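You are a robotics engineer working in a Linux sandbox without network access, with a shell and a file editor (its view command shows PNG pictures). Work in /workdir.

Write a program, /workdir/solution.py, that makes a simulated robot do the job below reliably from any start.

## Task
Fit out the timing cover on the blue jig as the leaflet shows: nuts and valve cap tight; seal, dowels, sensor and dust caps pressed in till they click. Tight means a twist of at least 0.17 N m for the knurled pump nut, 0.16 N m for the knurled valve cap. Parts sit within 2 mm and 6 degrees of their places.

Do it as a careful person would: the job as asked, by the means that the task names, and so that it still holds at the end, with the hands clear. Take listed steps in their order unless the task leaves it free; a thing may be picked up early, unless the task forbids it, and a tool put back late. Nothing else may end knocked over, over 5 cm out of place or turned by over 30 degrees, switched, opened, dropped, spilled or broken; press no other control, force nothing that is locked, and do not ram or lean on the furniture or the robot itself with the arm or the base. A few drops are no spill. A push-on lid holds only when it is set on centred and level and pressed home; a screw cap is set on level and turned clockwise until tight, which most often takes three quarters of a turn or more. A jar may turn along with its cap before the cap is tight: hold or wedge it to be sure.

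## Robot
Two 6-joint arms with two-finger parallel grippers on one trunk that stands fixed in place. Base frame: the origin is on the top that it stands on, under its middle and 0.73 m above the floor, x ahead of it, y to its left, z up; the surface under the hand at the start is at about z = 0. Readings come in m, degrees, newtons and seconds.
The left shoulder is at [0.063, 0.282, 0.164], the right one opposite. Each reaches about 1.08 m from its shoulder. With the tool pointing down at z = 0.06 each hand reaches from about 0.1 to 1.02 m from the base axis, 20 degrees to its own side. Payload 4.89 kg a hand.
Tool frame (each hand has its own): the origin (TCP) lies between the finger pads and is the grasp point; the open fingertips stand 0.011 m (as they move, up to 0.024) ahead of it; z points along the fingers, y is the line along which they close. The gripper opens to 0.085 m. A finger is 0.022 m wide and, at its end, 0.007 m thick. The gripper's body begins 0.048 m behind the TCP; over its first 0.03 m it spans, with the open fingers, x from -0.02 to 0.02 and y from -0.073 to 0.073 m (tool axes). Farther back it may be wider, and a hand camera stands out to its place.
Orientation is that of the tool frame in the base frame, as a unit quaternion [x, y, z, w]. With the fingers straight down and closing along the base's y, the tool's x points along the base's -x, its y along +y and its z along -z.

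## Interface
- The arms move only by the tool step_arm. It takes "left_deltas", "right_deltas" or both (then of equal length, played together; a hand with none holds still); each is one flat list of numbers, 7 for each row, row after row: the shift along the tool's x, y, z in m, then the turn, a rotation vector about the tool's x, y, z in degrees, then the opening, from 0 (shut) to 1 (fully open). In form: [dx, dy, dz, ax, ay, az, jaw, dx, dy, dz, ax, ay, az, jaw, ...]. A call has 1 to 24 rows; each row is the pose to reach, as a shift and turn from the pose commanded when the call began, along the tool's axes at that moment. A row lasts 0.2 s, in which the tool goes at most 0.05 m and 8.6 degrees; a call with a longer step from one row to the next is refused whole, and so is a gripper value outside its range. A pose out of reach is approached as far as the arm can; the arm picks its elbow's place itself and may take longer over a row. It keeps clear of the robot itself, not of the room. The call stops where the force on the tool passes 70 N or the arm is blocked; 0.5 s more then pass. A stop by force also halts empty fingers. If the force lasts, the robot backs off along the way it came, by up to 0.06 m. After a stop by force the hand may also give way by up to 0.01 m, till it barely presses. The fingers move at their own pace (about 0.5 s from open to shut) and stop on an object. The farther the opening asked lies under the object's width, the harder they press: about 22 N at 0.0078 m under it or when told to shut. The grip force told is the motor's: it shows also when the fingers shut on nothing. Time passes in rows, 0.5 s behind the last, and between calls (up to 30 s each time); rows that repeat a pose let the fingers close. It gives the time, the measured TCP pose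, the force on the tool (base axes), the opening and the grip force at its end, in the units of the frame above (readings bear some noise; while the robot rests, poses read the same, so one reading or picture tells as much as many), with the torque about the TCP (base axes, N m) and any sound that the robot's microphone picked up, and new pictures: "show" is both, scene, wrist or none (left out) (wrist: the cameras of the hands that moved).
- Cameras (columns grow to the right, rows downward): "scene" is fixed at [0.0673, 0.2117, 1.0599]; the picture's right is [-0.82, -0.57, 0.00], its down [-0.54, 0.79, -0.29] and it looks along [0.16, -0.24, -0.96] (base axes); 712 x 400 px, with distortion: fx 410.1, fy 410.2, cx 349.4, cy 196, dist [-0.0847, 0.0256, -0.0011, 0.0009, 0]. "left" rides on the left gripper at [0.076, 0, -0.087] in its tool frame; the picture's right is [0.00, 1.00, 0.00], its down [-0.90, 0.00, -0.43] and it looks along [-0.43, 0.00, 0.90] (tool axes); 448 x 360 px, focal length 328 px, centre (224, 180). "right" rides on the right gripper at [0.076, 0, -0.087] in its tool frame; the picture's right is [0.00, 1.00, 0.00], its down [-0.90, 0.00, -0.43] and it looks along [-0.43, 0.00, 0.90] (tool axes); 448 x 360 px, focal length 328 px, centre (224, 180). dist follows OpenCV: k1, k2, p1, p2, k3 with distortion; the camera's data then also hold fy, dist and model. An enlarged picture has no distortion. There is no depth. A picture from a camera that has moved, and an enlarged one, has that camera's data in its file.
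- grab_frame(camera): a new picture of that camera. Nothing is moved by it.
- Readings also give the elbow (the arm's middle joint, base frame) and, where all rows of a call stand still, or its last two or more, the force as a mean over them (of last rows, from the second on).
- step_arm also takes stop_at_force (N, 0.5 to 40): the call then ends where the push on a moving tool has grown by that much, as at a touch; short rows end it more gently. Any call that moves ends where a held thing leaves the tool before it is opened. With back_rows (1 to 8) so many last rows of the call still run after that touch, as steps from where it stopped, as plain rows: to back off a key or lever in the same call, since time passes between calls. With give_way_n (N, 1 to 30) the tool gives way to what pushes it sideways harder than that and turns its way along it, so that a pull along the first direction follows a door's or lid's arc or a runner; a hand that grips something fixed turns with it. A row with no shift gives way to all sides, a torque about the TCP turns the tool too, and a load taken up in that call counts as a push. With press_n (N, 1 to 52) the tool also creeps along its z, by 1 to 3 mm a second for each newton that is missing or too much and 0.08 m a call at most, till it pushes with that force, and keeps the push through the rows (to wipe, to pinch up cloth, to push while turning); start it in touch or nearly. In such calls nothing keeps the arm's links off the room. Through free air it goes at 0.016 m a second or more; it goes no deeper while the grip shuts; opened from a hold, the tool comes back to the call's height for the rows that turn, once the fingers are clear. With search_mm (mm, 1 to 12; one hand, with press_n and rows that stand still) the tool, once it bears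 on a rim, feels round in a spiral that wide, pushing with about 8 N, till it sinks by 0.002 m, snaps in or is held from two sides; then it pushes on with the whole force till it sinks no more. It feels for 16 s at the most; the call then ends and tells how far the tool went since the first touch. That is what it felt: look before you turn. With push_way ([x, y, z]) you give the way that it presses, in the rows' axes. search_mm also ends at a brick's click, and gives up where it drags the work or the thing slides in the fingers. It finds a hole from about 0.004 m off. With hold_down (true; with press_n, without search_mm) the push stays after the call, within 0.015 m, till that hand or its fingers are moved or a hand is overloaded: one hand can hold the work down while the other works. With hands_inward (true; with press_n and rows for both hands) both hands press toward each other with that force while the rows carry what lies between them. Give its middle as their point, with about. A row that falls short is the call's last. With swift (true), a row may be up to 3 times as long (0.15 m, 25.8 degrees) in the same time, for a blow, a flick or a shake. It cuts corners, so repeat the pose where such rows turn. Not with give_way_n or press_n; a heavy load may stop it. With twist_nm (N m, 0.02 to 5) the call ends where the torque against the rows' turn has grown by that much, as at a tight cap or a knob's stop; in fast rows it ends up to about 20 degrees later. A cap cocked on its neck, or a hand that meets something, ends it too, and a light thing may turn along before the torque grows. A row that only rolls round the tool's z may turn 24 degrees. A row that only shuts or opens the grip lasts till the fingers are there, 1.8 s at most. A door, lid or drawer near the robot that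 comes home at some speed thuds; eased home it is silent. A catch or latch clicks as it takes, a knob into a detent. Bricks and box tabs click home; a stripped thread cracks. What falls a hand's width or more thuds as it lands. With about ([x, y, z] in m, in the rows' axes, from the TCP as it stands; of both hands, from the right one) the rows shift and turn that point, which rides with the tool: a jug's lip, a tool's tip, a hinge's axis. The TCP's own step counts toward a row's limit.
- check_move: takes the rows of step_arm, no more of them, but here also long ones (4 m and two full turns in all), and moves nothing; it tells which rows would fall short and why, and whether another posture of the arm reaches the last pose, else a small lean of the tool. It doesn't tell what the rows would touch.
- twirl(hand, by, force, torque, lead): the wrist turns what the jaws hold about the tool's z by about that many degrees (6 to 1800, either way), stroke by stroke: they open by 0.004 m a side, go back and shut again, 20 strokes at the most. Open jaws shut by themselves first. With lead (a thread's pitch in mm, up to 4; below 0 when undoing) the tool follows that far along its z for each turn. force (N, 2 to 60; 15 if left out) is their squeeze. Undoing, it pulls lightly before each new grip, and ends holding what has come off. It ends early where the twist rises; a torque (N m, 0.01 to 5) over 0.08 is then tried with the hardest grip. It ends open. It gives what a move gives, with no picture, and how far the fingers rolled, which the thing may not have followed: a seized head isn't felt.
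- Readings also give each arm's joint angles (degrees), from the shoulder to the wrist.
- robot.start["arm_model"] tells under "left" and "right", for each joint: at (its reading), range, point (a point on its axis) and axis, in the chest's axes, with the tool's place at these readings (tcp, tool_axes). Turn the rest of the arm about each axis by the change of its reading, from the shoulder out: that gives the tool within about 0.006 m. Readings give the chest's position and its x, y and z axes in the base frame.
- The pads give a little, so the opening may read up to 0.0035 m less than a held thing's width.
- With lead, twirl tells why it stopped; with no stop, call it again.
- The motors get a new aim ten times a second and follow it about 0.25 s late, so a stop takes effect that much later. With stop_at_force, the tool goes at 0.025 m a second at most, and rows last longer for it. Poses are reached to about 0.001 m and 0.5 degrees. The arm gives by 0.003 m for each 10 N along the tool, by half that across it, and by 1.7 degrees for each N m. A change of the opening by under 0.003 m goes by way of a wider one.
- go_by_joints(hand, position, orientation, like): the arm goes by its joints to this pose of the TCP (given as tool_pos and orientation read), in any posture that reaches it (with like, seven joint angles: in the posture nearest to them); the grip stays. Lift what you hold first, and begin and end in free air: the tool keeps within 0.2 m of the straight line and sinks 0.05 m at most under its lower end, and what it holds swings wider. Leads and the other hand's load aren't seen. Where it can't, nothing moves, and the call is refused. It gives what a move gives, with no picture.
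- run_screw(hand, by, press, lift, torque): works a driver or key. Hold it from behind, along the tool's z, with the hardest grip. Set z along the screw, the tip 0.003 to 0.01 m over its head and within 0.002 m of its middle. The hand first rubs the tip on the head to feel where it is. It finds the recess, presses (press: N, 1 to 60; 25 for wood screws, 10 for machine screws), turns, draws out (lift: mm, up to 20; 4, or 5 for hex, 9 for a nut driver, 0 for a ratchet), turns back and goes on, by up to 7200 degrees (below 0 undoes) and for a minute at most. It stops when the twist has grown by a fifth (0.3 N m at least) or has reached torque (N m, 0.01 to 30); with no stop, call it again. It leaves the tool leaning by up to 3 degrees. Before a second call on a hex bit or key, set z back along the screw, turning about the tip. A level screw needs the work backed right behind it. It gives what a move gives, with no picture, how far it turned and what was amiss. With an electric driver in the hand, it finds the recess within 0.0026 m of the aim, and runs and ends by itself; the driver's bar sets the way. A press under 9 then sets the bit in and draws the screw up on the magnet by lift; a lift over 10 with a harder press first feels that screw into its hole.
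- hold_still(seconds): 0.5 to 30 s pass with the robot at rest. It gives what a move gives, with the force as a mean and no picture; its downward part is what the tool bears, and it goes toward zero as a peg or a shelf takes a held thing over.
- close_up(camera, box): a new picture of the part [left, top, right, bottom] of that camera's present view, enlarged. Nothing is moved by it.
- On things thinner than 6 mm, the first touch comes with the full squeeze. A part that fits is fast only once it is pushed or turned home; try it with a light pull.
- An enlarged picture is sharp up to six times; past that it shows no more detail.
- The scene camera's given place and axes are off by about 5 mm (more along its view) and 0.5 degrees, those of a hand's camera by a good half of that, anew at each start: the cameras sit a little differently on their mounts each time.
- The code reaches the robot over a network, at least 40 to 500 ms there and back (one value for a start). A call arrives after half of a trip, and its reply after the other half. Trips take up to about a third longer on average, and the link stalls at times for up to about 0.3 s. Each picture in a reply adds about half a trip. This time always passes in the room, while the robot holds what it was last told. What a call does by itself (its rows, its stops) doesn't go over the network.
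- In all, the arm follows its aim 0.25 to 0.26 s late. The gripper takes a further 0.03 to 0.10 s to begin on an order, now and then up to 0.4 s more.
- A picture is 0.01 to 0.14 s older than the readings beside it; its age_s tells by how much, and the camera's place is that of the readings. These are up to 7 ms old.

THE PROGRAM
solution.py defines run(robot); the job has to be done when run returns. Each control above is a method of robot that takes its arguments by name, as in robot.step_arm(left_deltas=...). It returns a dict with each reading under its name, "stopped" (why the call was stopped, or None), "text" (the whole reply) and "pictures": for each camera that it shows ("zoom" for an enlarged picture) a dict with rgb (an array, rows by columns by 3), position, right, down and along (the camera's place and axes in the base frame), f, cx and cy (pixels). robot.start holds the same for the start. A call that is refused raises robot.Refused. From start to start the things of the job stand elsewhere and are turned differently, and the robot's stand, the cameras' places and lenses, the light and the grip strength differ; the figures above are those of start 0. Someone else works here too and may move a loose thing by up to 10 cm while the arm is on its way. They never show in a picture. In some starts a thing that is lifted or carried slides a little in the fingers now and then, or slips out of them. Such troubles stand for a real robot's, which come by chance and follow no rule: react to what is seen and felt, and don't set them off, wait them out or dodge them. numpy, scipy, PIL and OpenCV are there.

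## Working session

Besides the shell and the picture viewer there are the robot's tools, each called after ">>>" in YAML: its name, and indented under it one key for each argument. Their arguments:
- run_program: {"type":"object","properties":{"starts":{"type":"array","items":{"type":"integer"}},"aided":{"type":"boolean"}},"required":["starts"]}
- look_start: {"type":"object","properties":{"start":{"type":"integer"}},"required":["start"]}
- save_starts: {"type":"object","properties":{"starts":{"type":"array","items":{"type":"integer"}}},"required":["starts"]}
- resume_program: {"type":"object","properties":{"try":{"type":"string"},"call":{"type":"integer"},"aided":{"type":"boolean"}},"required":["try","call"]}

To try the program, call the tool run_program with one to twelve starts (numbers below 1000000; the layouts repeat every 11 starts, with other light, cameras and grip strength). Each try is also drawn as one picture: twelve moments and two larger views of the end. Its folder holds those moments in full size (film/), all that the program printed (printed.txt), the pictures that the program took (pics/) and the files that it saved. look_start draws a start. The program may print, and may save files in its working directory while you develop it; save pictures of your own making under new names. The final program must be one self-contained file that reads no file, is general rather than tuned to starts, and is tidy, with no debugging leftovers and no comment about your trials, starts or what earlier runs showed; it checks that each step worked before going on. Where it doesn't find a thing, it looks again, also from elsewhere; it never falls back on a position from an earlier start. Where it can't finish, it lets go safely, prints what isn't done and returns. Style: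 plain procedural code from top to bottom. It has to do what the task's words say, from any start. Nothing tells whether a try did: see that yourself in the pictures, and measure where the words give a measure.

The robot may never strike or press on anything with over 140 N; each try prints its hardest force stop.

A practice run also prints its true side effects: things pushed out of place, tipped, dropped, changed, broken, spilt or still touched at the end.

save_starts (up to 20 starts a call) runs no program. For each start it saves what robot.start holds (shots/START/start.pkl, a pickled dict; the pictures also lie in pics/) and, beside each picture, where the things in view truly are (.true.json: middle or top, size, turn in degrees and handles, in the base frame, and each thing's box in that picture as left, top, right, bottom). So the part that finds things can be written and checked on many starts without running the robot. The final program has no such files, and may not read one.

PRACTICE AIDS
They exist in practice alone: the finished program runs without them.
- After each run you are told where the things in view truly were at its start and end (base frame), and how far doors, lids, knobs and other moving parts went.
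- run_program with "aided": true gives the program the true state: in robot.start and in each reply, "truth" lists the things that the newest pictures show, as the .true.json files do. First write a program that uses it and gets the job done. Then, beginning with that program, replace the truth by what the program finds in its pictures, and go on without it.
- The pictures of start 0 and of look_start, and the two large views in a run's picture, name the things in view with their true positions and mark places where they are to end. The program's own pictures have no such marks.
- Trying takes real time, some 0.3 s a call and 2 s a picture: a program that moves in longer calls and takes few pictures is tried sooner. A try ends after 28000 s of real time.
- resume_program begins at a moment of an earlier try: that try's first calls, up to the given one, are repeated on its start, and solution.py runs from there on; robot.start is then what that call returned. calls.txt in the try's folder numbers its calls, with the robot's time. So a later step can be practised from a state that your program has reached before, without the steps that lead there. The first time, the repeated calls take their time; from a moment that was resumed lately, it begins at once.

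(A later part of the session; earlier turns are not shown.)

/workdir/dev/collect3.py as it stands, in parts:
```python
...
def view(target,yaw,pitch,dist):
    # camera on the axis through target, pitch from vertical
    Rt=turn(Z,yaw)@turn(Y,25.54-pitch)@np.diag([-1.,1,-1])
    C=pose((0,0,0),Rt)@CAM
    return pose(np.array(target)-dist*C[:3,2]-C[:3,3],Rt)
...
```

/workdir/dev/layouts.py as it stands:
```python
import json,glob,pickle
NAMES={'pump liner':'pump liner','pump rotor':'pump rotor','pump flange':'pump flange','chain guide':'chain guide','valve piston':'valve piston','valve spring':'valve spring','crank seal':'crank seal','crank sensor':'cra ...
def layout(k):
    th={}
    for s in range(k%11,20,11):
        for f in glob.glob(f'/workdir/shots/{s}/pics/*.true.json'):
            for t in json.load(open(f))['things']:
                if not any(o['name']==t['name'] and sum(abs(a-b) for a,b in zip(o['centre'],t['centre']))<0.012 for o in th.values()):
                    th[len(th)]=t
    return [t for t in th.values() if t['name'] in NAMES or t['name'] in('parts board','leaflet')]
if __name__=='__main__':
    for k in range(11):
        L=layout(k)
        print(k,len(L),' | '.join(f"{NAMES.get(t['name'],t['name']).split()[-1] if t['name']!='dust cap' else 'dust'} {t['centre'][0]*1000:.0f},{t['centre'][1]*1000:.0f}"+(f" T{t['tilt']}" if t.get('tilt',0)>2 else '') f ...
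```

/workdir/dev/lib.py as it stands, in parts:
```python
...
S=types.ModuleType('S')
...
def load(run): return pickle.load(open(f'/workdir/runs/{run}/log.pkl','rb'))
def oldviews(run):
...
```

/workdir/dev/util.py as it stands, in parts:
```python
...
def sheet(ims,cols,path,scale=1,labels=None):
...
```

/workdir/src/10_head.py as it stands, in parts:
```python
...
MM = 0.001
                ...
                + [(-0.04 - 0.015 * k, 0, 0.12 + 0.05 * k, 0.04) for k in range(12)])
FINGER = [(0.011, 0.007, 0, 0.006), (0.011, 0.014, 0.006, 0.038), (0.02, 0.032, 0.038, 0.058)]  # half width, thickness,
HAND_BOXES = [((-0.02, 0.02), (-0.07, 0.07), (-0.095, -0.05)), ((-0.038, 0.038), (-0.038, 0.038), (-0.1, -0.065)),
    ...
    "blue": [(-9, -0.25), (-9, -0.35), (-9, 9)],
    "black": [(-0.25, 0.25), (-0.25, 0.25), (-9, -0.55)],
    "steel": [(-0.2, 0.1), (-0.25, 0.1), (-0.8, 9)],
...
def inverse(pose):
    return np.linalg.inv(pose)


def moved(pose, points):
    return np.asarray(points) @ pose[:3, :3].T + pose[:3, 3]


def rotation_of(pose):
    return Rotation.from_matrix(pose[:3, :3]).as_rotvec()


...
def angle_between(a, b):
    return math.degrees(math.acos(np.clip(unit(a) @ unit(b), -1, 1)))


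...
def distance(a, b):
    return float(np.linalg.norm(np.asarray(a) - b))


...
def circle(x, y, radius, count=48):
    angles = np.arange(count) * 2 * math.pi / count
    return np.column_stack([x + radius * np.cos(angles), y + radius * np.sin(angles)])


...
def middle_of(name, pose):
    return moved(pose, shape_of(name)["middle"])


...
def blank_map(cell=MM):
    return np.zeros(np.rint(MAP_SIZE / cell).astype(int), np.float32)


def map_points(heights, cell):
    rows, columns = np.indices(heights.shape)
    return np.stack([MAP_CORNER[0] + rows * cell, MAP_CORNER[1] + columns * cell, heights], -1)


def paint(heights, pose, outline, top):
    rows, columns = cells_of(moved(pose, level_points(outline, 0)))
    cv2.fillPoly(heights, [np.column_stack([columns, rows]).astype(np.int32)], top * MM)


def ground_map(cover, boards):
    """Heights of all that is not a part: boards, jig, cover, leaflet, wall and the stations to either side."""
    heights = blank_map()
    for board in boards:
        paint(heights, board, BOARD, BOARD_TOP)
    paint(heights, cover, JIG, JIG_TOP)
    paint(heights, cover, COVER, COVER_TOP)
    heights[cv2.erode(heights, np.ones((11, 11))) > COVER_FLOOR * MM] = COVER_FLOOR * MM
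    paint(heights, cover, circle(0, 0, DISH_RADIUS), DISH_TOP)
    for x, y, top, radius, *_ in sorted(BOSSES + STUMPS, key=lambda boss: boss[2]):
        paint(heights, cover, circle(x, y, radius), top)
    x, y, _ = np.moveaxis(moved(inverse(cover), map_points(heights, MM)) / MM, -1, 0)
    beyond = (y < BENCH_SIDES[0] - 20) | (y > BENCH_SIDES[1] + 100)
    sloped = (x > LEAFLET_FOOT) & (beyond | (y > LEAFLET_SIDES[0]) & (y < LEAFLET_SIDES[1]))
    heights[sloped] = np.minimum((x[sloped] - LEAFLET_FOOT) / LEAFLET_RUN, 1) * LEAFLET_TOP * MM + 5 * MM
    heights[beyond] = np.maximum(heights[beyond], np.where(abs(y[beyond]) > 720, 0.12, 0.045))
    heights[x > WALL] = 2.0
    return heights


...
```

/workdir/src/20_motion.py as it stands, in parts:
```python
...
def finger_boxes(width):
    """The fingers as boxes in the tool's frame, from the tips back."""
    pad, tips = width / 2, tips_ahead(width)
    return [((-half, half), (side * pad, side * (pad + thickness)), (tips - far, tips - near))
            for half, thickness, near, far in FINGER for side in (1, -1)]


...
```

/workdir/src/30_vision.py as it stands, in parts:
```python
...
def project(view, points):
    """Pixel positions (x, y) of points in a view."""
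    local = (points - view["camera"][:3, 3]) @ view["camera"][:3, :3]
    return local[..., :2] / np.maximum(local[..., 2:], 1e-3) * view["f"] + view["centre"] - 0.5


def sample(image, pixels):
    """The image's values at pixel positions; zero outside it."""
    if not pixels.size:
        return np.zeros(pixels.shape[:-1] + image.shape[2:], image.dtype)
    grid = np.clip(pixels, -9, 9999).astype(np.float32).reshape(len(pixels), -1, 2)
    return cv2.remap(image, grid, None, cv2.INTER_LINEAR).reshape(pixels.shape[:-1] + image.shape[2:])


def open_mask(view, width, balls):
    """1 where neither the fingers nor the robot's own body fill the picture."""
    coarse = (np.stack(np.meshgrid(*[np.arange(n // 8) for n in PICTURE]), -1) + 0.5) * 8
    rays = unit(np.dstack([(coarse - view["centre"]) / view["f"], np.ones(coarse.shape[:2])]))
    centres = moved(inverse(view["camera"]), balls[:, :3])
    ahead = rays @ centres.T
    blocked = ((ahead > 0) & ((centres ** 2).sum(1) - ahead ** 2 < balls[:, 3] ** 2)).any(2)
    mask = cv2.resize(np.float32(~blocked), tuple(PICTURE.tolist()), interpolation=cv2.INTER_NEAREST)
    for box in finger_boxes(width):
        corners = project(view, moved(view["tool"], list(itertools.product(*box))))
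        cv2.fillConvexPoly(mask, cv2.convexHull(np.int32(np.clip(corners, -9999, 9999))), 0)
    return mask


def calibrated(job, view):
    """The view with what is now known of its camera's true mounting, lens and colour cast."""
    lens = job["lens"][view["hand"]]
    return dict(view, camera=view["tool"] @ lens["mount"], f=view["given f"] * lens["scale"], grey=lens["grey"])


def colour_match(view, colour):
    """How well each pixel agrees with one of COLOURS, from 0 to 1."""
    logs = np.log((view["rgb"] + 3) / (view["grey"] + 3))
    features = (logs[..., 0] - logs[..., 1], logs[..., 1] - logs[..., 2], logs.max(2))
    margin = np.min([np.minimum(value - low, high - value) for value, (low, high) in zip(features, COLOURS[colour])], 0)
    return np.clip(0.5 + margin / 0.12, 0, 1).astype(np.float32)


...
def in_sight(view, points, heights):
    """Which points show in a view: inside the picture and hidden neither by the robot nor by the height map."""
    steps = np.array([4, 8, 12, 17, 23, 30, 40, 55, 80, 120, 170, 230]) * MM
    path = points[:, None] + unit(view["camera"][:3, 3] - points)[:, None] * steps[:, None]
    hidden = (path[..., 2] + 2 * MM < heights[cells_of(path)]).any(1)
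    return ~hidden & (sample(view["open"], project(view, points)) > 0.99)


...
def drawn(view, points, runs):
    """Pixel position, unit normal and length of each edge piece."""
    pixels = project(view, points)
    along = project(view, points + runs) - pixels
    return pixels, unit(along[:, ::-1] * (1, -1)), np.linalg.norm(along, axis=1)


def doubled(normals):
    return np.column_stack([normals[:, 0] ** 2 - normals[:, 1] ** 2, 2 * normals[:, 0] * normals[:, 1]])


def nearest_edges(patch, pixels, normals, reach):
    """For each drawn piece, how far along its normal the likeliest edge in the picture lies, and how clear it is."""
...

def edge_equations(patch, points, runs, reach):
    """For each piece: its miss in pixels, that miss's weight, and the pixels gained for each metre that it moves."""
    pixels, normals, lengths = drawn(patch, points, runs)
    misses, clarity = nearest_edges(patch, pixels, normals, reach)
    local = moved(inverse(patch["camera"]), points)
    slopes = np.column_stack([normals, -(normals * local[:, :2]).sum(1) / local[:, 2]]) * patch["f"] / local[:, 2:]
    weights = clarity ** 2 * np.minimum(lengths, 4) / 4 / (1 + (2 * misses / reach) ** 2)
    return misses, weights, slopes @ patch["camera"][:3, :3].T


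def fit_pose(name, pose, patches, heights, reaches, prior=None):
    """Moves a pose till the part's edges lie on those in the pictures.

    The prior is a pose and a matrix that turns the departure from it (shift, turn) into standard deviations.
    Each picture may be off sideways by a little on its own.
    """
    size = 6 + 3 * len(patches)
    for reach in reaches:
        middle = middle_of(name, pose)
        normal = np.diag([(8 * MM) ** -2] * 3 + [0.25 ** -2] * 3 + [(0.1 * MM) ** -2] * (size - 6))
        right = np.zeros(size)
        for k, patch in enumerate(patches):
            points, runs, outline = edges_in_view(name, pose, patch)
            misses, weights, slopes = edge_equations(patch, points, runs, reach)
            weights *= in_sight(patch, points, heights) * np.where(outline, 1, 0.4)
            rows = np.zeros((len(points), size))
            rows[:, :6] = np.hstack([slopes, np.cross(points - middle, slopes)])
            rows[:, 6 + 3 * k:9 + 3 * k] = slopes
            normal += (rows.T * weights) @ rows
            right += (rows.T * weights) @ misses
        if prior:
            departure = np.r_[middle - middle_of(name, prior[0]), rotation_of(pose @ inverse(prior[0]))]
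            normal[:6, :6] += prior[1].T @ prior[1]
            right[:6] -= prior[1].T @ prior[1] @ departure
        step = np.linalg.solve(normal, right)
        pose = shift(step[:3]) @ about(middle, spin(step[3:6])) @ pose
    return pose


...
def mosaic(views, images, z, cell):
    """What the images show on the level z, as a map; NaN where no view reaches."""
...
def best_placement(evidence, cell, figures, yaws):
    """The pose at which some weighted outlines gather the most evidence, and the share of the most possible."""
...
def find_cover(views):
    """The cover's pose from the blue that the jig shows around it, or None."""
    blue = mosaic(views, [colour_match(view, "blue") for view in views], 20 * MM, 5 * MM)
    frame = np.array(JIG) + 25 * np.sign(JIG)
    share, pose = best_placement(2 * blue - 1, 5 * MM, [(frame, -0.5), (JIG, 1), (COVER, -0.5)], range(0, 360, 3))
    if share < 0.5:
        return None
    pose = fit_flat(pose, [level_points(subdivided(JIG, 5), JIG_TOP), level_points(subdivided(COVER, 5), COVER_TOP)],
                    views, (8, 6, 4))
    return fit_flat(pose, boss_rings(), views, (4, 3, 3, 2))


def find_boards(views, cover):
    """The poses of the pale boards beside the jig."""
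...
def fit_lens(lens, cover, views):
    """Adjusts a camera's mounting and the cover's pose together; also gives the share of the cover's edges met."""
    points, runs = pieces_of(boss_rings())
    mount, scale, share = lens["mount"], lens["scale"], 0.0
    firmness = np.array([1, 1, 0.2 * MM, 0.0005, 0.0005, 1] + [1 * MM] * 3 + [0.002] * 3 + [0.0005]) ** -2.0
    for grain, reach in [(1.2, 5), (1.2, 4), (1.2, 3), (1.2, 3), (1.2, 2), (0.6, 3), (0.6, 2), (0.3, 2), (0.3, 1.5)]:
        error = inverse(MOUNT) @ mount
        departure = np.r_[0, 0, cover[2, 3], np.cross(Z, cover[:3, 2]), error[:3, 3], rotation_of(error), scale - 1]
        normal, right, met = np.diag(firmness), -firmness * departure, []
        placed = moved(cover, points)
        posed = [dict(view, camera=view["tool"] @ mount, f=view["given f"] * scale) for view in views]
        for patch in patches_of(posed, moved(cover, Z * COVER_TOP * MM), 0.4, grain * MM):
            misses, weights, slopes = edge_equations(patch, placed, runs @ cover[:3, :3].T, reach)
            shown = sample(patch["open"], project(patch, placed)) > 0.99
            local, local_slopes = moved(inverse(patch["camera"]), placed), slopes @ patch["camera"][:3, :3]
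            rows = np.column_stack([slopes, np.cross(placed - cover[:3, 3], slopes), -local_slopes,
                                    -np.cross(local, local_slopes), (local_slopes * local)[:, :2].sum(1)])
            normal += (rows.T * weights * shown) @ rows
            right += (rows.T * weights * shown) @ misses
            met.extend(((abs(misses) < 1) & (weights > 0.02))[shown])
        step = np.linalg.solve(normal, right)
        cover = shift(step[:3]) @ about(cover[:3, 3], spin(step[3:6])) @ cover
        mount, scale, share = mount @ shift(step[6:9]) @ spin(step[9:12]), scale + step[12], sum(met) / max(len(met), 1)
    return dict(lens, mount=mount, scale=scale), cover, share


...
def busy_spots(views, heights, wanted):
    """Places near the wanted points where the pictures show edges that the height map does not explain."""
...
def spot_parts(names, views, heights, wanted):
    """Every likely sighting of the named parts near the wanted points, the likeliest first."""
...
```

View /workdir/pics/a.png

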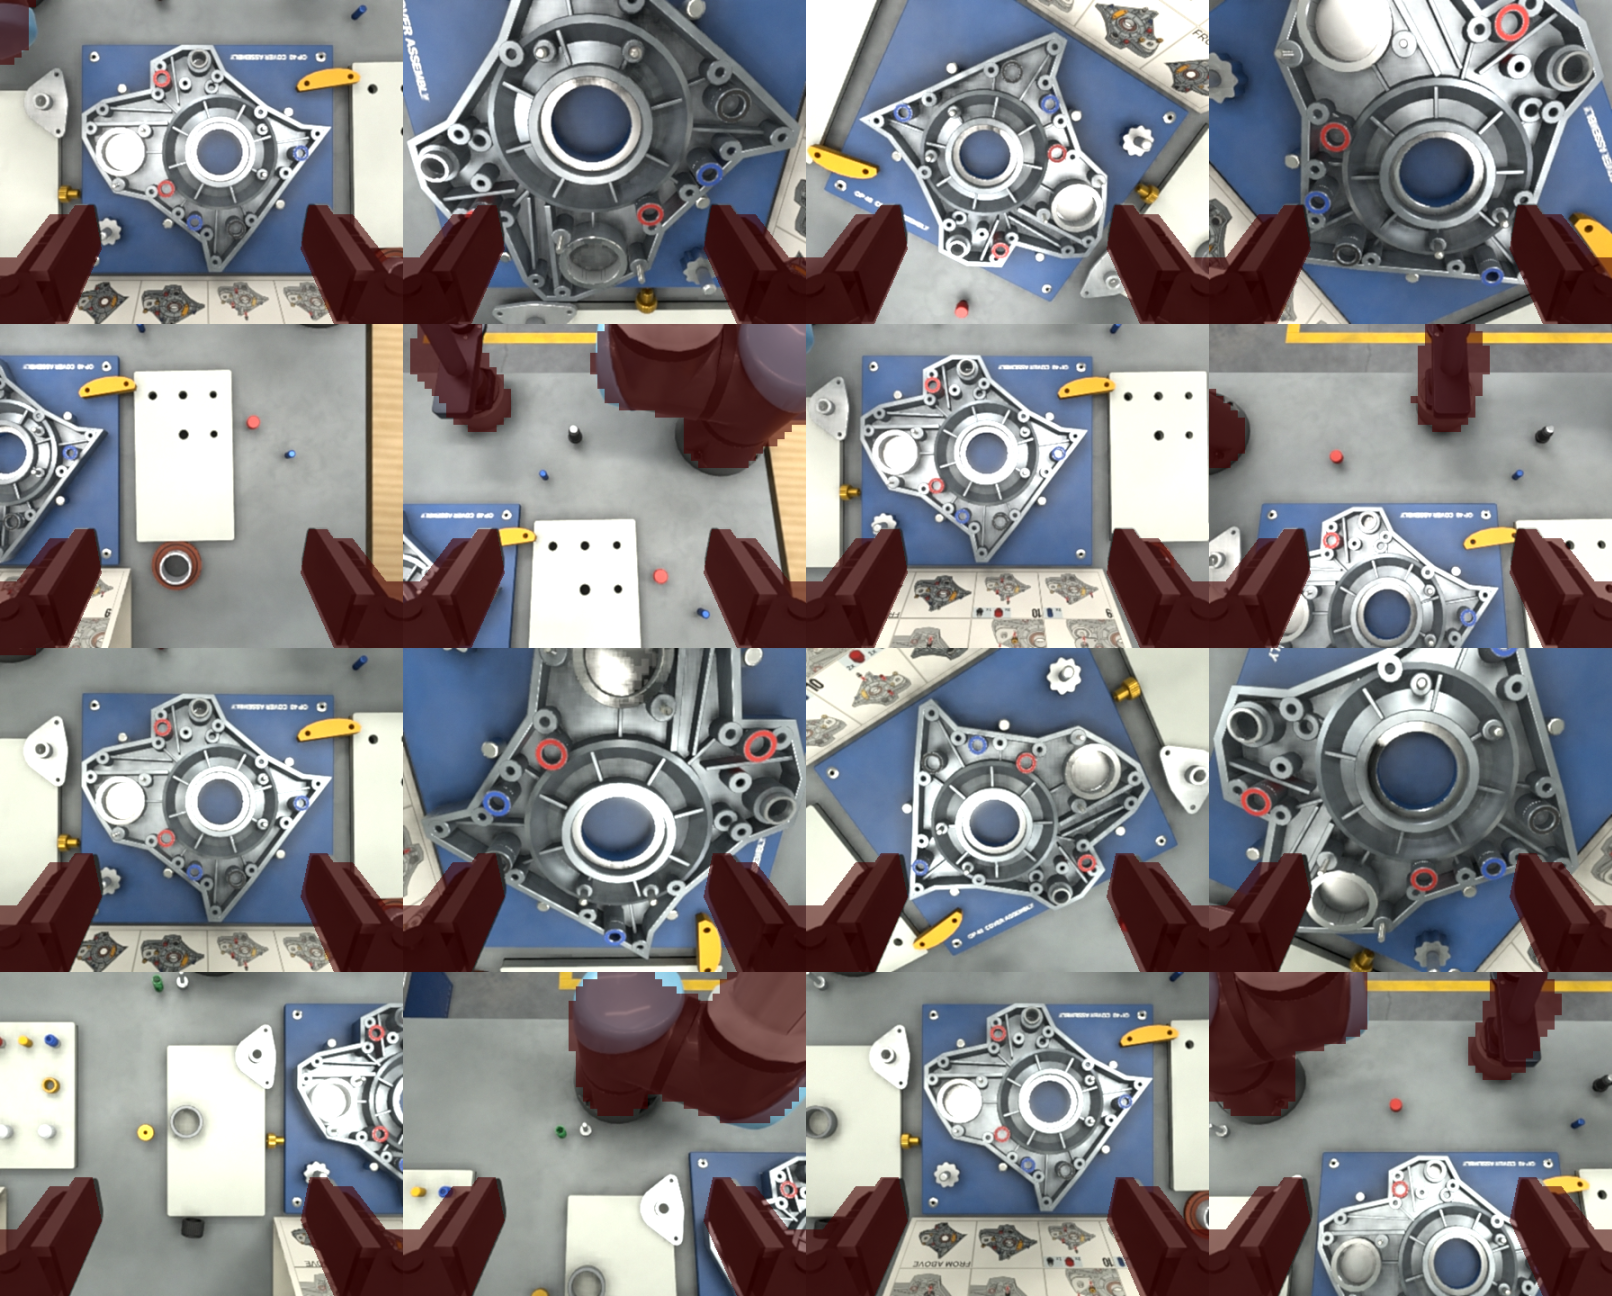

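```bash
cd /workdir && python - <<'EOF'
p='/workdir/src/30_vision.py'
s=open(p).read()
s=s.replace('''def colour_match(view, colour):''','''def bench_grey(views, heights):
    """The colour that the bare bench has in some views."""
    points = map_points(heights[::10, ::10], 10 * MM)
    points = points[(points[..., 2] == 0) & (points[..., 0] > 0) & (points[..., 0] < 0.6)]
    colours = np.vstack([sample(view["rgb"], project(view, points[in_sight(view, points, heights)])) for view in views])
    return np.median(colours[np.ptp(np.log(colours + 1), axis=1) < 0.35], axis=0)


def colour_match(view, colour):''')
s=s.replace('''    for box in finger_boxes(width):
        corners''','''    for box in finger_boxes(width) + finger_boxes(width - 2 * MM):
        corners''')
open(p,'w').write(s)
p='/workdir/src/10_head.py'
s=open(p).read()
s=s.replace('''    x, y, _ = np.moveaxis(''','''    for x, y, top, radius in FEET:
        paint(heights, np.eye(4), circle(x, y, radius), top)
    x, y, _ = np.moveaxis(''')
s=s.replace('''FINGER = [''','''FEET = [(60, -420, 20, 76), (60, 420, 20, 76), (0, 0, 50, 50)]  # x, y, top, radius
FINGER = [''')
open(p,'w').write(s)
EOF
cat > dev/t1.py <<'EOF'
from lib import *
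np.set_printoptions(precision=2,suppress=True,linewidth=170)
def p6(T): return np.r_[T[:3,3],S.rotation_of(T)]*1000
def prep(run,say=True):
    job,V=oldviews(run)
    wide=[v for v in V if not v['zoom']]
    hands=sorted({v['hand'] for v in wide})
    for h in hands: job['lens'][h]['grey']=S.bench_grey([v for v in wide if v['hand']==h],S.blank_map())
    cal=lambda vs:[S.calibrated(job,v) for v in vs]
    t=time.time(); cover=S.find_cover(cal([v for v in wide if v['camera'][2,3]>.4])); t1=time.time()-t
    if say: print(run,'cover',p6(cover),'%.1fs'%t1)
    job['cover']={}
    for h in hands:
        vs=cal([v for v in wide if v['hand']==h][:4]); t=time.time()
        job['lens'][h],job['cover'][h],share=S.fit_lens(job['lens'][h],cover,vs)
        if say: print('  ',h,job['lens'][h]['grey'],p6(job['cover'][h]),p6(S.inverse(S.MOUNT)@job['lens'][h]['mount']),'%.2f%% share %.2f %.1fs'%(job['lens'][h]['scale']*100-100,share,time.time()-t))
    cover=job['cover'][hands[0]]; t=time.time()
    boards=S.find_boards(cal([v for v in wide if v['camera'][2,3]>.35]),cover)
    if say: print('   boards',[p6(b)[[0,1,5]] for b in boards],'%.1fs'%(time.time()-t))
    job['ground']=S.ground_map(cover,boards)
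    for h in hands: job['lens'][h]['grey']=S.bench_grey([v for v in wide if v['hand']==h],job['ground'])
    if say: print('   grey',[job['lens'][h]['grey'] for h in hands])
    return job,cal(V)
if __name__=='__main__':
    for run in sys.argv[1:]: prep(run)
EOF
cd dev && python t1.py 004_start3 004_start0 004_start1 004_start4 004_start5 004_start10 003_start17 003_start9
```

```text
Traceback (most recent call last):
  File "/workdir/dev/t1.py", line 25, in <module>
    for run in sys.argv[1:]: prep(run)
                             ~~~~^^^^^
  File "/workdir/dev/t1.py", line 11, in prep
    if say: print(run,'cover',p6(cover),'%.1fs'%t1)
                              ~~^^^^^^^
  File "/workdir/dev/t1.py", line 3, in p6
    def p6(T): return np.r_[T[:3,3],S.rotation_of(T)]*1000
                            ~^^^^^^
TypeError: 'NoneType' object is not subscriptable
```

```bash
cd /workdir/dev && python -c "
from t1 import *
job,V=oldviews('004_start3')
wide=[v for v in V if not v['zoom']]
for h in S.HANDS: job['lens'][h]['grey']=S.bench_grey([v for v in wide if v['hand']==h],S.blank_map()); print(job['lens'][h]['grey'])
views=[S.calibrated(job,v) for v in wide if v['camera'][2,3]>.4]
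blue = S.mosaic(views, [S.colour_match(view, 'blue') for view in views], 20 * MM, 5 * MM)
frame = np.array(S.JIG) + 25 * np.sign(S.JIG)
print(S.best_placement(2 * blue - 1, 5 * MM, [(frame, -0.5), (S.JIG, 1), (S.COVER, -0.5)], range(0, 360, 3)))
sheet([np.uint8(np.nan_to_num(blue,nan=.3)*255)],1,'../pics/a.png',2)
print(views[0]['rgb'][270,300],views[0]['rgb'][70,120])
"
```

```text
[101.19 105.12 102.05]
[111.04 113.28 111.59]
(np.float32(0.17009093), array([[-0.5 , -0.87,  0.  , -0.06],
       [ 0.87, -0.5 ,  0.  , -0.63],
       [ 0.  ,  0.  ,  1.  ,  0.  ],
       [ 0.  ,  0.  ,  0.  ,  1.  ]]))
[43. 59. 85.] [ 64.  81. 112.]
```

View /workdir/pics/a.png

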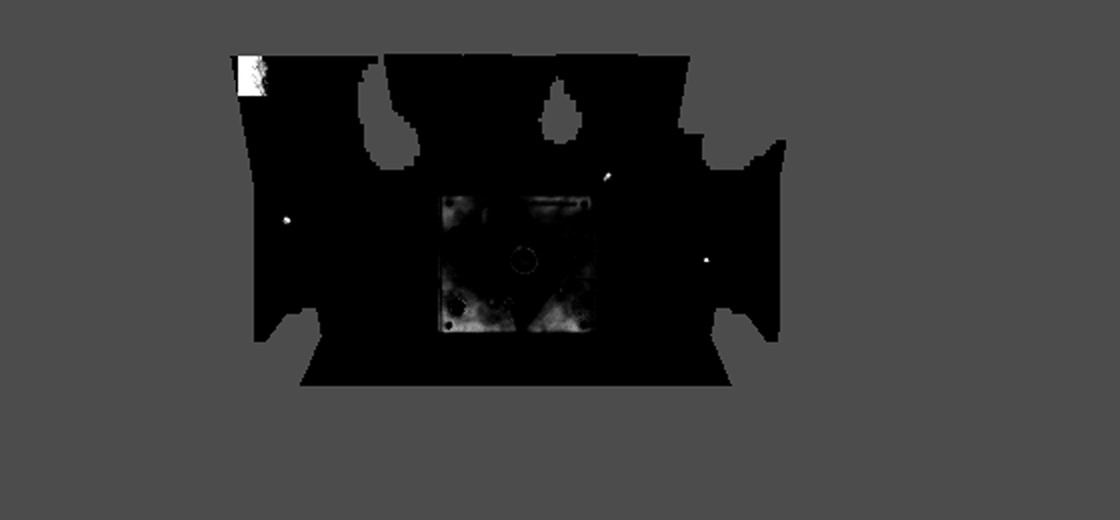

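```bash
cd /workdir && sed -i 's|^    "black": \[|    "pale blue": [(-9, -0.07), (-9, -0.13), (-9, 9)],\n    "black": [|' src/10_head.py && sed -i 's|colour_match(view, "blue") for view in views\], 20|colour_match(view, "pale blue") for view in views], 20|' src/30_vision.py && cd dev && python t1.py 004_start3 004_start0 004_start1 004_start4 004_start5 004_start10 003_start17 003_start9
```

```text
004_start3 cover [348.68 -92.98   0.     0.     0.    -3.63] 1.4s
   left [111.04 113.28 111.59] [348.84 -93.43  -0.17  -0.16   0.27  -0.94] [-0.38  1.84 -2.21 -1.27  1.92  0.81] -0.02% share 0.76 0.5s
   right [101.19 105.12 102.05] [349.56 -92.95  -0.18  -0.07   0.36  -4.32] [-1.78  1.03 -0.57 -1.36  2.27  0.44] -0.02% share 0.76 0.5s
   boards [array([352.68, 189.88,  14.81]), array([ 396.11, -417.34,   -0.46])] 2.5s
   grey [array([108.  , 110.19, 108.71], dtype=float32), array([96.11, 99.93, 96.87], dtype=float32)]
004_start0 cover [349.94 -92.03   0.     0.     0.    -2.02] 1.4s
   left [105.88 110.22 109.69] [349.76 -92.3   -0.1    0.17   0.37  -3.13] [ 0.23  0.66  4.01  4.16 -1.44  0.35] -0.01% share 0.75 0.6s
   right [104.62 102.17  98.98] [348.54 -93.04   0.15   0.18   0.42   2.3 ] [-0.37 -2.47  2.95 -5.59 -3.33  1.2 ] -0.00% share 0.84 0.7s
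   boards [array([ 338.15, -419.24,    0.77]), array([339.5 , 200.7 ,  -1.75])] 2.8s
   grey [array([103.44, 107.81, 107.16], dtype=float32), array([100.69,  98.43,  95.  ], dtype=float32)]
004_start1 cover [352.42 504.31   0.     0.     0.     0.21] 1.4s
   left [113.58 112.05 113.83] [351.37 505.95   0.06   0.17  -0.     0.16] [-1.75 -3.04 -4.33 -3.34  7.24 -1.29] -0.02% share 0.46 0.6s
   boards [array([340.7 , 178.7 ,  -0.27]), array([340.6 , 798.12,  -1.06])] 2.3s
   grey [array([111.  , 109.5 , 110.86], dtype=float32)]
004_start4 cover [347.27 -92.61   0.     0.     0.    -2.5 ] 1.4s
   left [110.49 111.97 109.92] [348.71 -92.27  -0.16  -0.03   0.4   -3.16] [ 0.33  1.91 -1.43  0.4  -2.36  0.16] -0.03% share 0.82 0.5s
   right [107.72 116.26 119.14] [349.41 -93.44   0.05   0.11   0.52   4.56] [ 0.14  0.86  3.18 -2.82  3.72  1.98] 0.01% share 0.83 0.5s
   boards [array([338.02, 200.4 ,  -1.56]), array([ 338.65, -419.92,    2.79])] 2.3s
   grey [array([108.66, 110.09, 108.25], dtype=float32), array([100.01, 108.09, 111.03], dtype=float32)]
004_start5 cover [350.26 -92.33   0.     0.     0.    -3.04] 1.4s
   left [88.62 94.37 97.71] [348.84 -92.92  -0.25  -0.12   0.29  -1.06] [-0.19 -1.19 -7.59  3.53 -0.8   0.87] -0.06% share 0.81 0.5s
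   right [ 94.5  100.87 104.53] [348.73 -91.29  -0.21   0.36   0.07   6.82] [ 0.18  1.87 -3.01 -0.86  0.29 -0.14] -0.03% share 0.40 0.5s
   boards [array([338.06, 199.59,  -1.08]), array([ 334.29, -426.12,   13.83])] 2.3s
   grey [array([85.81, 91.32, 94.72], dtype=float32), array([88.88, 94.78, 98.11], dtype=float32)]
004_start10 cover [349.33 -92.85   0.     0.     0.     2.71] 1.4s
   left [110.46 102.72  95.68] [348.74 -93.13  -0.07  -0.17   0.37  -1.02] [ 1.62  1.39 -0.82  1.43 -4.03  1.36] -0.02% share 0.77 0.5s
   right [113.56 110.44 104.03] [348.96 -92.21  -0.32   0.     0.03   2.87] [ 1.07 -1.82 -7.15  3.77  1.2   0.54] -0.05% share 0.69 0.5s
   boards [array([337.63, 199.66,  -0.85]), array([ 338.06, -419.13,    2.2 ])] 2.3s
   grey [array([112.16, 104.22,  92.85], dtype=float32), array([110.32, 107.09,  98.67], dtype=float32)]
003_start17 cover [347.47   6.03   0.     0.     0.     4.04] 1.2s
   left [95.   96.61 98.72] [347.15   7.17  -0.11   0.01   0.02   0.28] [-0.    0.07 -0.64 -0.66  0.22  1.25] -0.01% share 0.82 0.5s
   right [93.67 95.38 98.54] [348.69   6.33  -0.29   0.06   0.06   3.79] [ 0.57  1.46 -2.8   0.5   1.45  0.66] -0.03% share 0.85 0.6s
   boards [array([336.16, 299.55,   2.06]), array([ 338.27, -320.41,    2.75])] 2.3s
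   grey [array([91.07, 92.53, 94.3 ], dtype=float32), array([88.13, 89.87, 92.51], dtype=float32)]
003_start9 cover [349.65 105.53   0.     0.     0.    -0.45] 1.2s
   left [ 98.73 100.33  98.  ] [346.51 109.75  -0.07  -0.     0.04   0.16] [-0.05 -0.03  0.66 -1.49 -0.05  0.76] 0.01% share 0.79 0.5s
   right [90.   91.57 90.91] [349.15 105.69  -0.28  -0.13   0.07  -1.62] [ 0.51  0.05 -2.14  1.61  0.27 -0.13] -0.02% share 0.86 0.6s
   boards [array([ 400.12, -258.64, 3069.92]), array([ 347.28,  396.44, 3107.88])] 2.1s
   grey [array([94.97, 96.64, 94.16], dtype=float32), array([86.84, 88.44, 87.68], dtype=float32)]
```

```bash
cd /workdir && python - <<'EOF'
p='/workdir/src/30_vision.py'
s=open(p).read()
a=s.index('def edge_equations'); b=s.index('def fit_pose')
s=s[:a]+'''def edge_equations(patch, points, runs, reach, slide=0):
    """For each piece: its miss in pixels, that miss's weight, and the pixels gained for each metre that it moves.

    The whole drawing may first slide by some pixels to where it fits best.
    """
    pixels, normals, lengths = drawn(patch, points, runs)
    offsets = np.array(list(itertools.product(range(-slide, slide + 1), repeat=2)))
    marks = np.einsum("snc,nc->sn", sample(patch["marks"], pixels + offsets[:, None]), doubled(normals))
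    offset = offsets[(np.maximum(marks, 0) ** 2 @ lengths).argmax()]
    misses, clarity = nearest_edges(patch, pixels + offset, normals, reach)
    local = moved(inverse(patch["camera"]), points)
    slopes = np.column_stack([normals, -(normals * local[:, :2]).sum(1) / local[:, 2]]) * patch["f"] / local[:, 2:]
    weights = clarity ** 2 * np.minimum(lengths, 4) / 4 / (1 + (2 * misses / reach) ** 2)
    return misses + normals @ offset, weights, slopes @ patch["camera"][:3, :3].T


'''+s[b:]
s=s.replace("[1 * MM] * 3 + [0.002] * 3 + [0.0005]","[5 * MM] * 3 + [0.01] * 3 + [0.003]")
s=s.replace("for grain, reach in [(1.2, 5), (1.2, 4), (1.2, 3), (1.2, 3), (1.2, 2), (0.6, 3), (0.6, 2), (0.3, 2), (0.3, 1.5)]:","for grain, reach, slide in [(1.2, 3, 10)] * 3 + [(1.2, 2, 2)] * 2 + [(0.6, 3, 0), (0.6, 2, 0)] + [(0.3, 1.5, 0)] * 3:")
s=s.replace("edge_equations(patch, placed, runs @ cover[:3, :3].T, reach)","edge_equations(patch, placed, runs @ cover[:3, :3].T, reach, slide)")
open(p,'w').write(s)
EOF
cd dev && python t1.py 004_start3 004_start0 004_start1 004_start4 004_start5 004_start10 003_start17 003_start9 | grep -v -e grey -e boards | cut -c1-170
```

```text
004_start3 cover [348.68 -92.98   0.     0.     0.    -3.63] 1.3s
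   left [111.04 113.28 111.59] [348.97 -93.39  -0.04  -0.14   0.23  -4.98] [-0.51  1.96 -2.13 -0.98  2.23  4.95] -0.11% share 0.76 0.8s
   right [101.19 105.12 102.05] [349.61 -92.97  -0.13  -0.04   0.26  -4.95] [-1.96  0.96 -0.11 -1.58  2.8   1.12] -0.21% share 0.75 0.9s
004_start0 cover [349.94 -92.03   0.     0.     0.    -2.02] 1.2s
   left [105.88 110.22 109.69] [349.85 -92.27  -0.12   0.2    0.28  -4.83] [ 0.3   0.74  5.27  4.62 -1.68  1.97] -0.46% share 0.76 0.8s
   right [104.62 102.17  98.98] [348.65 -92.99  -0.06   0.3    0.35  -1.62] [-0.28 -2.83  3.68 -6.51 -3.69  5.06] -0.18% share 0.84 0.8s
004_start1 cover [352.42 504.31   0.     0.     0.     0.21] 1.0s
   left [113.58 112.05 113.83] [349.26 506.78   0.01  -0.23   0.33 -14.55] [ 2.26 -1.82 -4.75  4.5   0.92 12.34] -0.26% share 0.78 0.8s
004_start4 cover [347.27 -92.61   0.     0.     0.    -2.5 ] 1.3s
   left [110.49 111.97 109.92] [348.76 -92.25  -0.03  -0.04   0.35  -4.37] [ 0.37  2.05 -1.11  0.78 -2.53  1.32] -0.19% share 0.82 1.0s
   right [107.72 116.26 119.14] [349.62 -93.36  -0.05   0.18   0.45  -1.95] [ 0.05  0.69  3.63 -3.22  3.85  8.49] -0.09% share 0.82 0.9s
004_start5 cover [350.26 -92.33   0.     0.     0.    -3.04] 1.2s
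   left [88.62 94.37 97.71] [348.96 -92.87   0.03  -0.17   0.31  -5.31] [-0.18 -0.89 -7.66  4.25 -0.88  5.21] -0.18% share 0.81 0.8s
   right [ 94.5  100.87 104.53] [348.93 -93.9   -0.08  -0.09   0.46   2.58] [ 0.63  2.17 -1.77 -8.17 -6.4   1.79] -0.20% share 0.86 0.8s
004_start10 cover [349.33 -92.85   0.     0.     0.     2.71] 1.3s
   left [110.46 102.72  95.68] [348.98 -93.03   0.03  -0.16   0.3   -8.91] [ 1.8   1.58 -0.55  1.96 -4.73  9.17] -0.15% share 0.77 0.8s
   right [113.56 110.44 104.03] [349.08 -92.04  -0.08  -0.04   0.22  -5.07] [ 0.93 -2.   -8.01  3.33  1.82  8.15] -0.10% share 0.75 0.7s
003_start17 cover [347.47   6.03   0.     0.     0.     4.04] 1.1s
   left [95.   96.61 98.72] [351.97   7.68  -0.08   0.03  -0.01  -0.08] [-0.08  2.78 -1.07 -5.21  1.56  1.24] -0.07% share 0.82 0.8s
   right [93.67 95.38 98.54] [348.77   6.37  -0.13  -0.06   0.11  -0.83] [ 0.84  2.71 -2.56  3.55  0.78  5.19] -0.18% share 0.85 0.8s
003_start9 cover [349.65 105.53   0.     0.     0.    -0.45] 1.2s
   left [ 98.73 100.33  98.  ] [353.06 108.28  -0.07  -0.     0.     0.93] [ -0.93   2.23   0.46 -11.03  -1.63   0.21] -0.02% share 0.82 0.9s
   right [90.   91.57 90.91] [349.09 105.67  -0.17  -0.21   0.08  -0.58] [ 0.6   0.91 -1.98  3.71  0.08 -1.25] -0.13% share 0.86 0.9s
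```

```bash
cd /workdir/dev && cat > t2.py <<'EOF'
from t1 import *
def truth_of(run):
    th={}
    for n,k,r,_ in load(run):
        for t in r.get('truth') or []:
            if t['name'] in NAMES: th[(t['name'],tuple(np.round(np.array(t['centre'])/.02)))]=t
    return list(th.values())
def tilt(p): return S.angle_between(p[:3,2],S.Z)
def report(found,truth):
    used=set()
    for f in found:
        m=S.middle_of(f['name'],f['pose'])
        k=min(range(len(truth)),key=lambda k:S.distance(truth[k]['centre'],m)); t=truth[k]; d=S.distance(t['centre'],m)*1000
        ok=NAMES[t['name']]==f['name'] and d<20
        if ok: used.add(k)
        print('   ','ok ' if ok else 'BAD',f"{f['name']:13s} {f['score']:.2f}",np.round(m*1000),f"T{tilt(f['pose']):.0f} | {t['name']} d{d:.0f} T{t['tilt']}")
    for k,t in enumerate(truth):
        if k not in used: print('    MISS',t['name'],t['centre'],t['tilt'])
if __name__=='__main__':
  for run in sys.argv[1:]:
    job,V=prep(run,False)
    views=[v for v in V if not v['zoom'] and v['camera'][2,3]>.35]
    cover=job['cover']['left']
    P=S.map_points(job['ground'][::20,::20],.02).reshape(-1,3); L=S.moved(S.inverse(cover),P)
    wanted=P[(P[:,0]>0)&(P[:,0]<.6)&(abs(L[:,1])<.5)&(P[:,2]<.016)]
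    t=time.time(); spots=S.busy_spots(views,job['ground'],wanted); print(run,len(spots),'%.1fs'%(time.time()-t))
    truth=truth_of(run)
    print([(t['name'][-6:],int(np.linalg.norm(spots[:,:2]-t['centre'][:2],axis=1).argmin()),int(1000*np.linalg.norm(spots[:,:2]-t['centre'][:2],axis=1).min())) for t in truth])
    t=time.time(); found=S.spot_parts(list(S.PARTS),views,job['ground'],wanted); print('%.1fs'%(time.time()-t))
    report(found,truth)
EOF
python t2.py 004_start3
```

```text
004_start3 70 1.0s
[(' liner', 10, 18), (' rotor', 4, 9), ('flange', 3, 12), (' guide', 27, 27), ('piston', 2, 3), ('spring', 7, 2), ('ve cap', 11, 11), (' dowel', 25, 3), (' dowel', 15, 2), ('st cap', 18, 3), ('st cap', 23, 5), ('mp nut', 9, 0), ('mp nut', 6, 4), ('k seal', 1, 20), ('sensor', 8, 10)]
303.0s
    ok  pump nut      1.06 [ 399. -535.    9.] T12 | knurled pump nut d6 T0
    ok  pump flange   0.79 [ 275. -353.   25.] T1 | pump flange d9 T0
    ok  valve cap     0.90 [ 552. -456.   24.] T92 | knurled valve cap d8 T86
    BAD pump liner    0.85 [536. 176.  15.] T1 | crank seal d3 T0
    ok  pump liner    0.79 [ 382. -465.   25.] T0 | pump liner d1 T0
    ok  chain guide   0.71 [239.  66.  23.] T20 | chain guide d3 T3
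    ok  pump rotor    0.72 [ 465. -257.   38.] T4 | pump rotor d4 T0
    BAD valve cap     0.75 [123. 373.  37.] T65 | dust cap d190 T0
    BAD pump liner    0.71 [412. -36.  64.] T75 | chain guide d205 T3
    ok  dowel         0.72 [352. 364.  11.] T2 | blued dowel d3 T0
    ok  valve piston  0.69 [ 148. -472.   22.] T3 | valve piston d1 T0
    BAD valve piston  0.67 [ 216. -122.   36.] T164 | dust cap d130 T0
    ok  crank sensor  0.64 [ 69. 169.  22.] T1 | crank sensor d2 T0
    BAD pump liner    0.62 [452. 279.  35.] T96 | crank seal d131 T0
    ok  valve spring  0.65 [ 155. -512.   16.] T3 | valve spring d2 T0
    ok  dust cap      0.63 [ 106. -184.   13.] T2 | dust cap d2 T0
    BAD pump liner    0.58 [ 484. -348.  110.] T102 | pump rotor d120 T0
    ok  dowel         0.62 [138. 119.  14.] T2 | blued dowel d2 T0
    BAD pump liner    0.53 [ 523. -469.   36.] T75 | knurled valve cap d40 T86
    BAD pump liner    0.53 [ 270. -293.   58.] T68 | pump flange d62 T0
    BAD pump liner    0.51 [267. 277.  29.] T84 | dust cap d45 T0
    BAD pump liner    0.50 [353. 277.  35.] T96 | dust cap d66 T0
    BAD pump liner    0.50 [ 426. -162.   71.] T78 | pump rotor d109 T0
    BAD pump liner    0.49 [ 316. -504.   35.] T98 | pump liner d78 T0
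    ok  pump nut      0.51 [ 412. -322.   10.] T85 | knurled pump nut d3 T90
    BAD crank sensor  0.49 [65. -1. 43.] T21 | blued dowel d144 T0
    BAD valve piston  0.47 [285. -30.  29.] T148 | chain guide d107 T3
    BAD pump liner    0.45 [ 284. -214.   42.] T68 | pump flange d132 T0
    BAD valve piston  0.46 [ 282. -248.   39.] T123 | pump flange d98 T0
    MISS dust cap [0.298, 0.304, 0.011] 0
    MISS crank seal [0.534, 0.178, 0.015] 0
```

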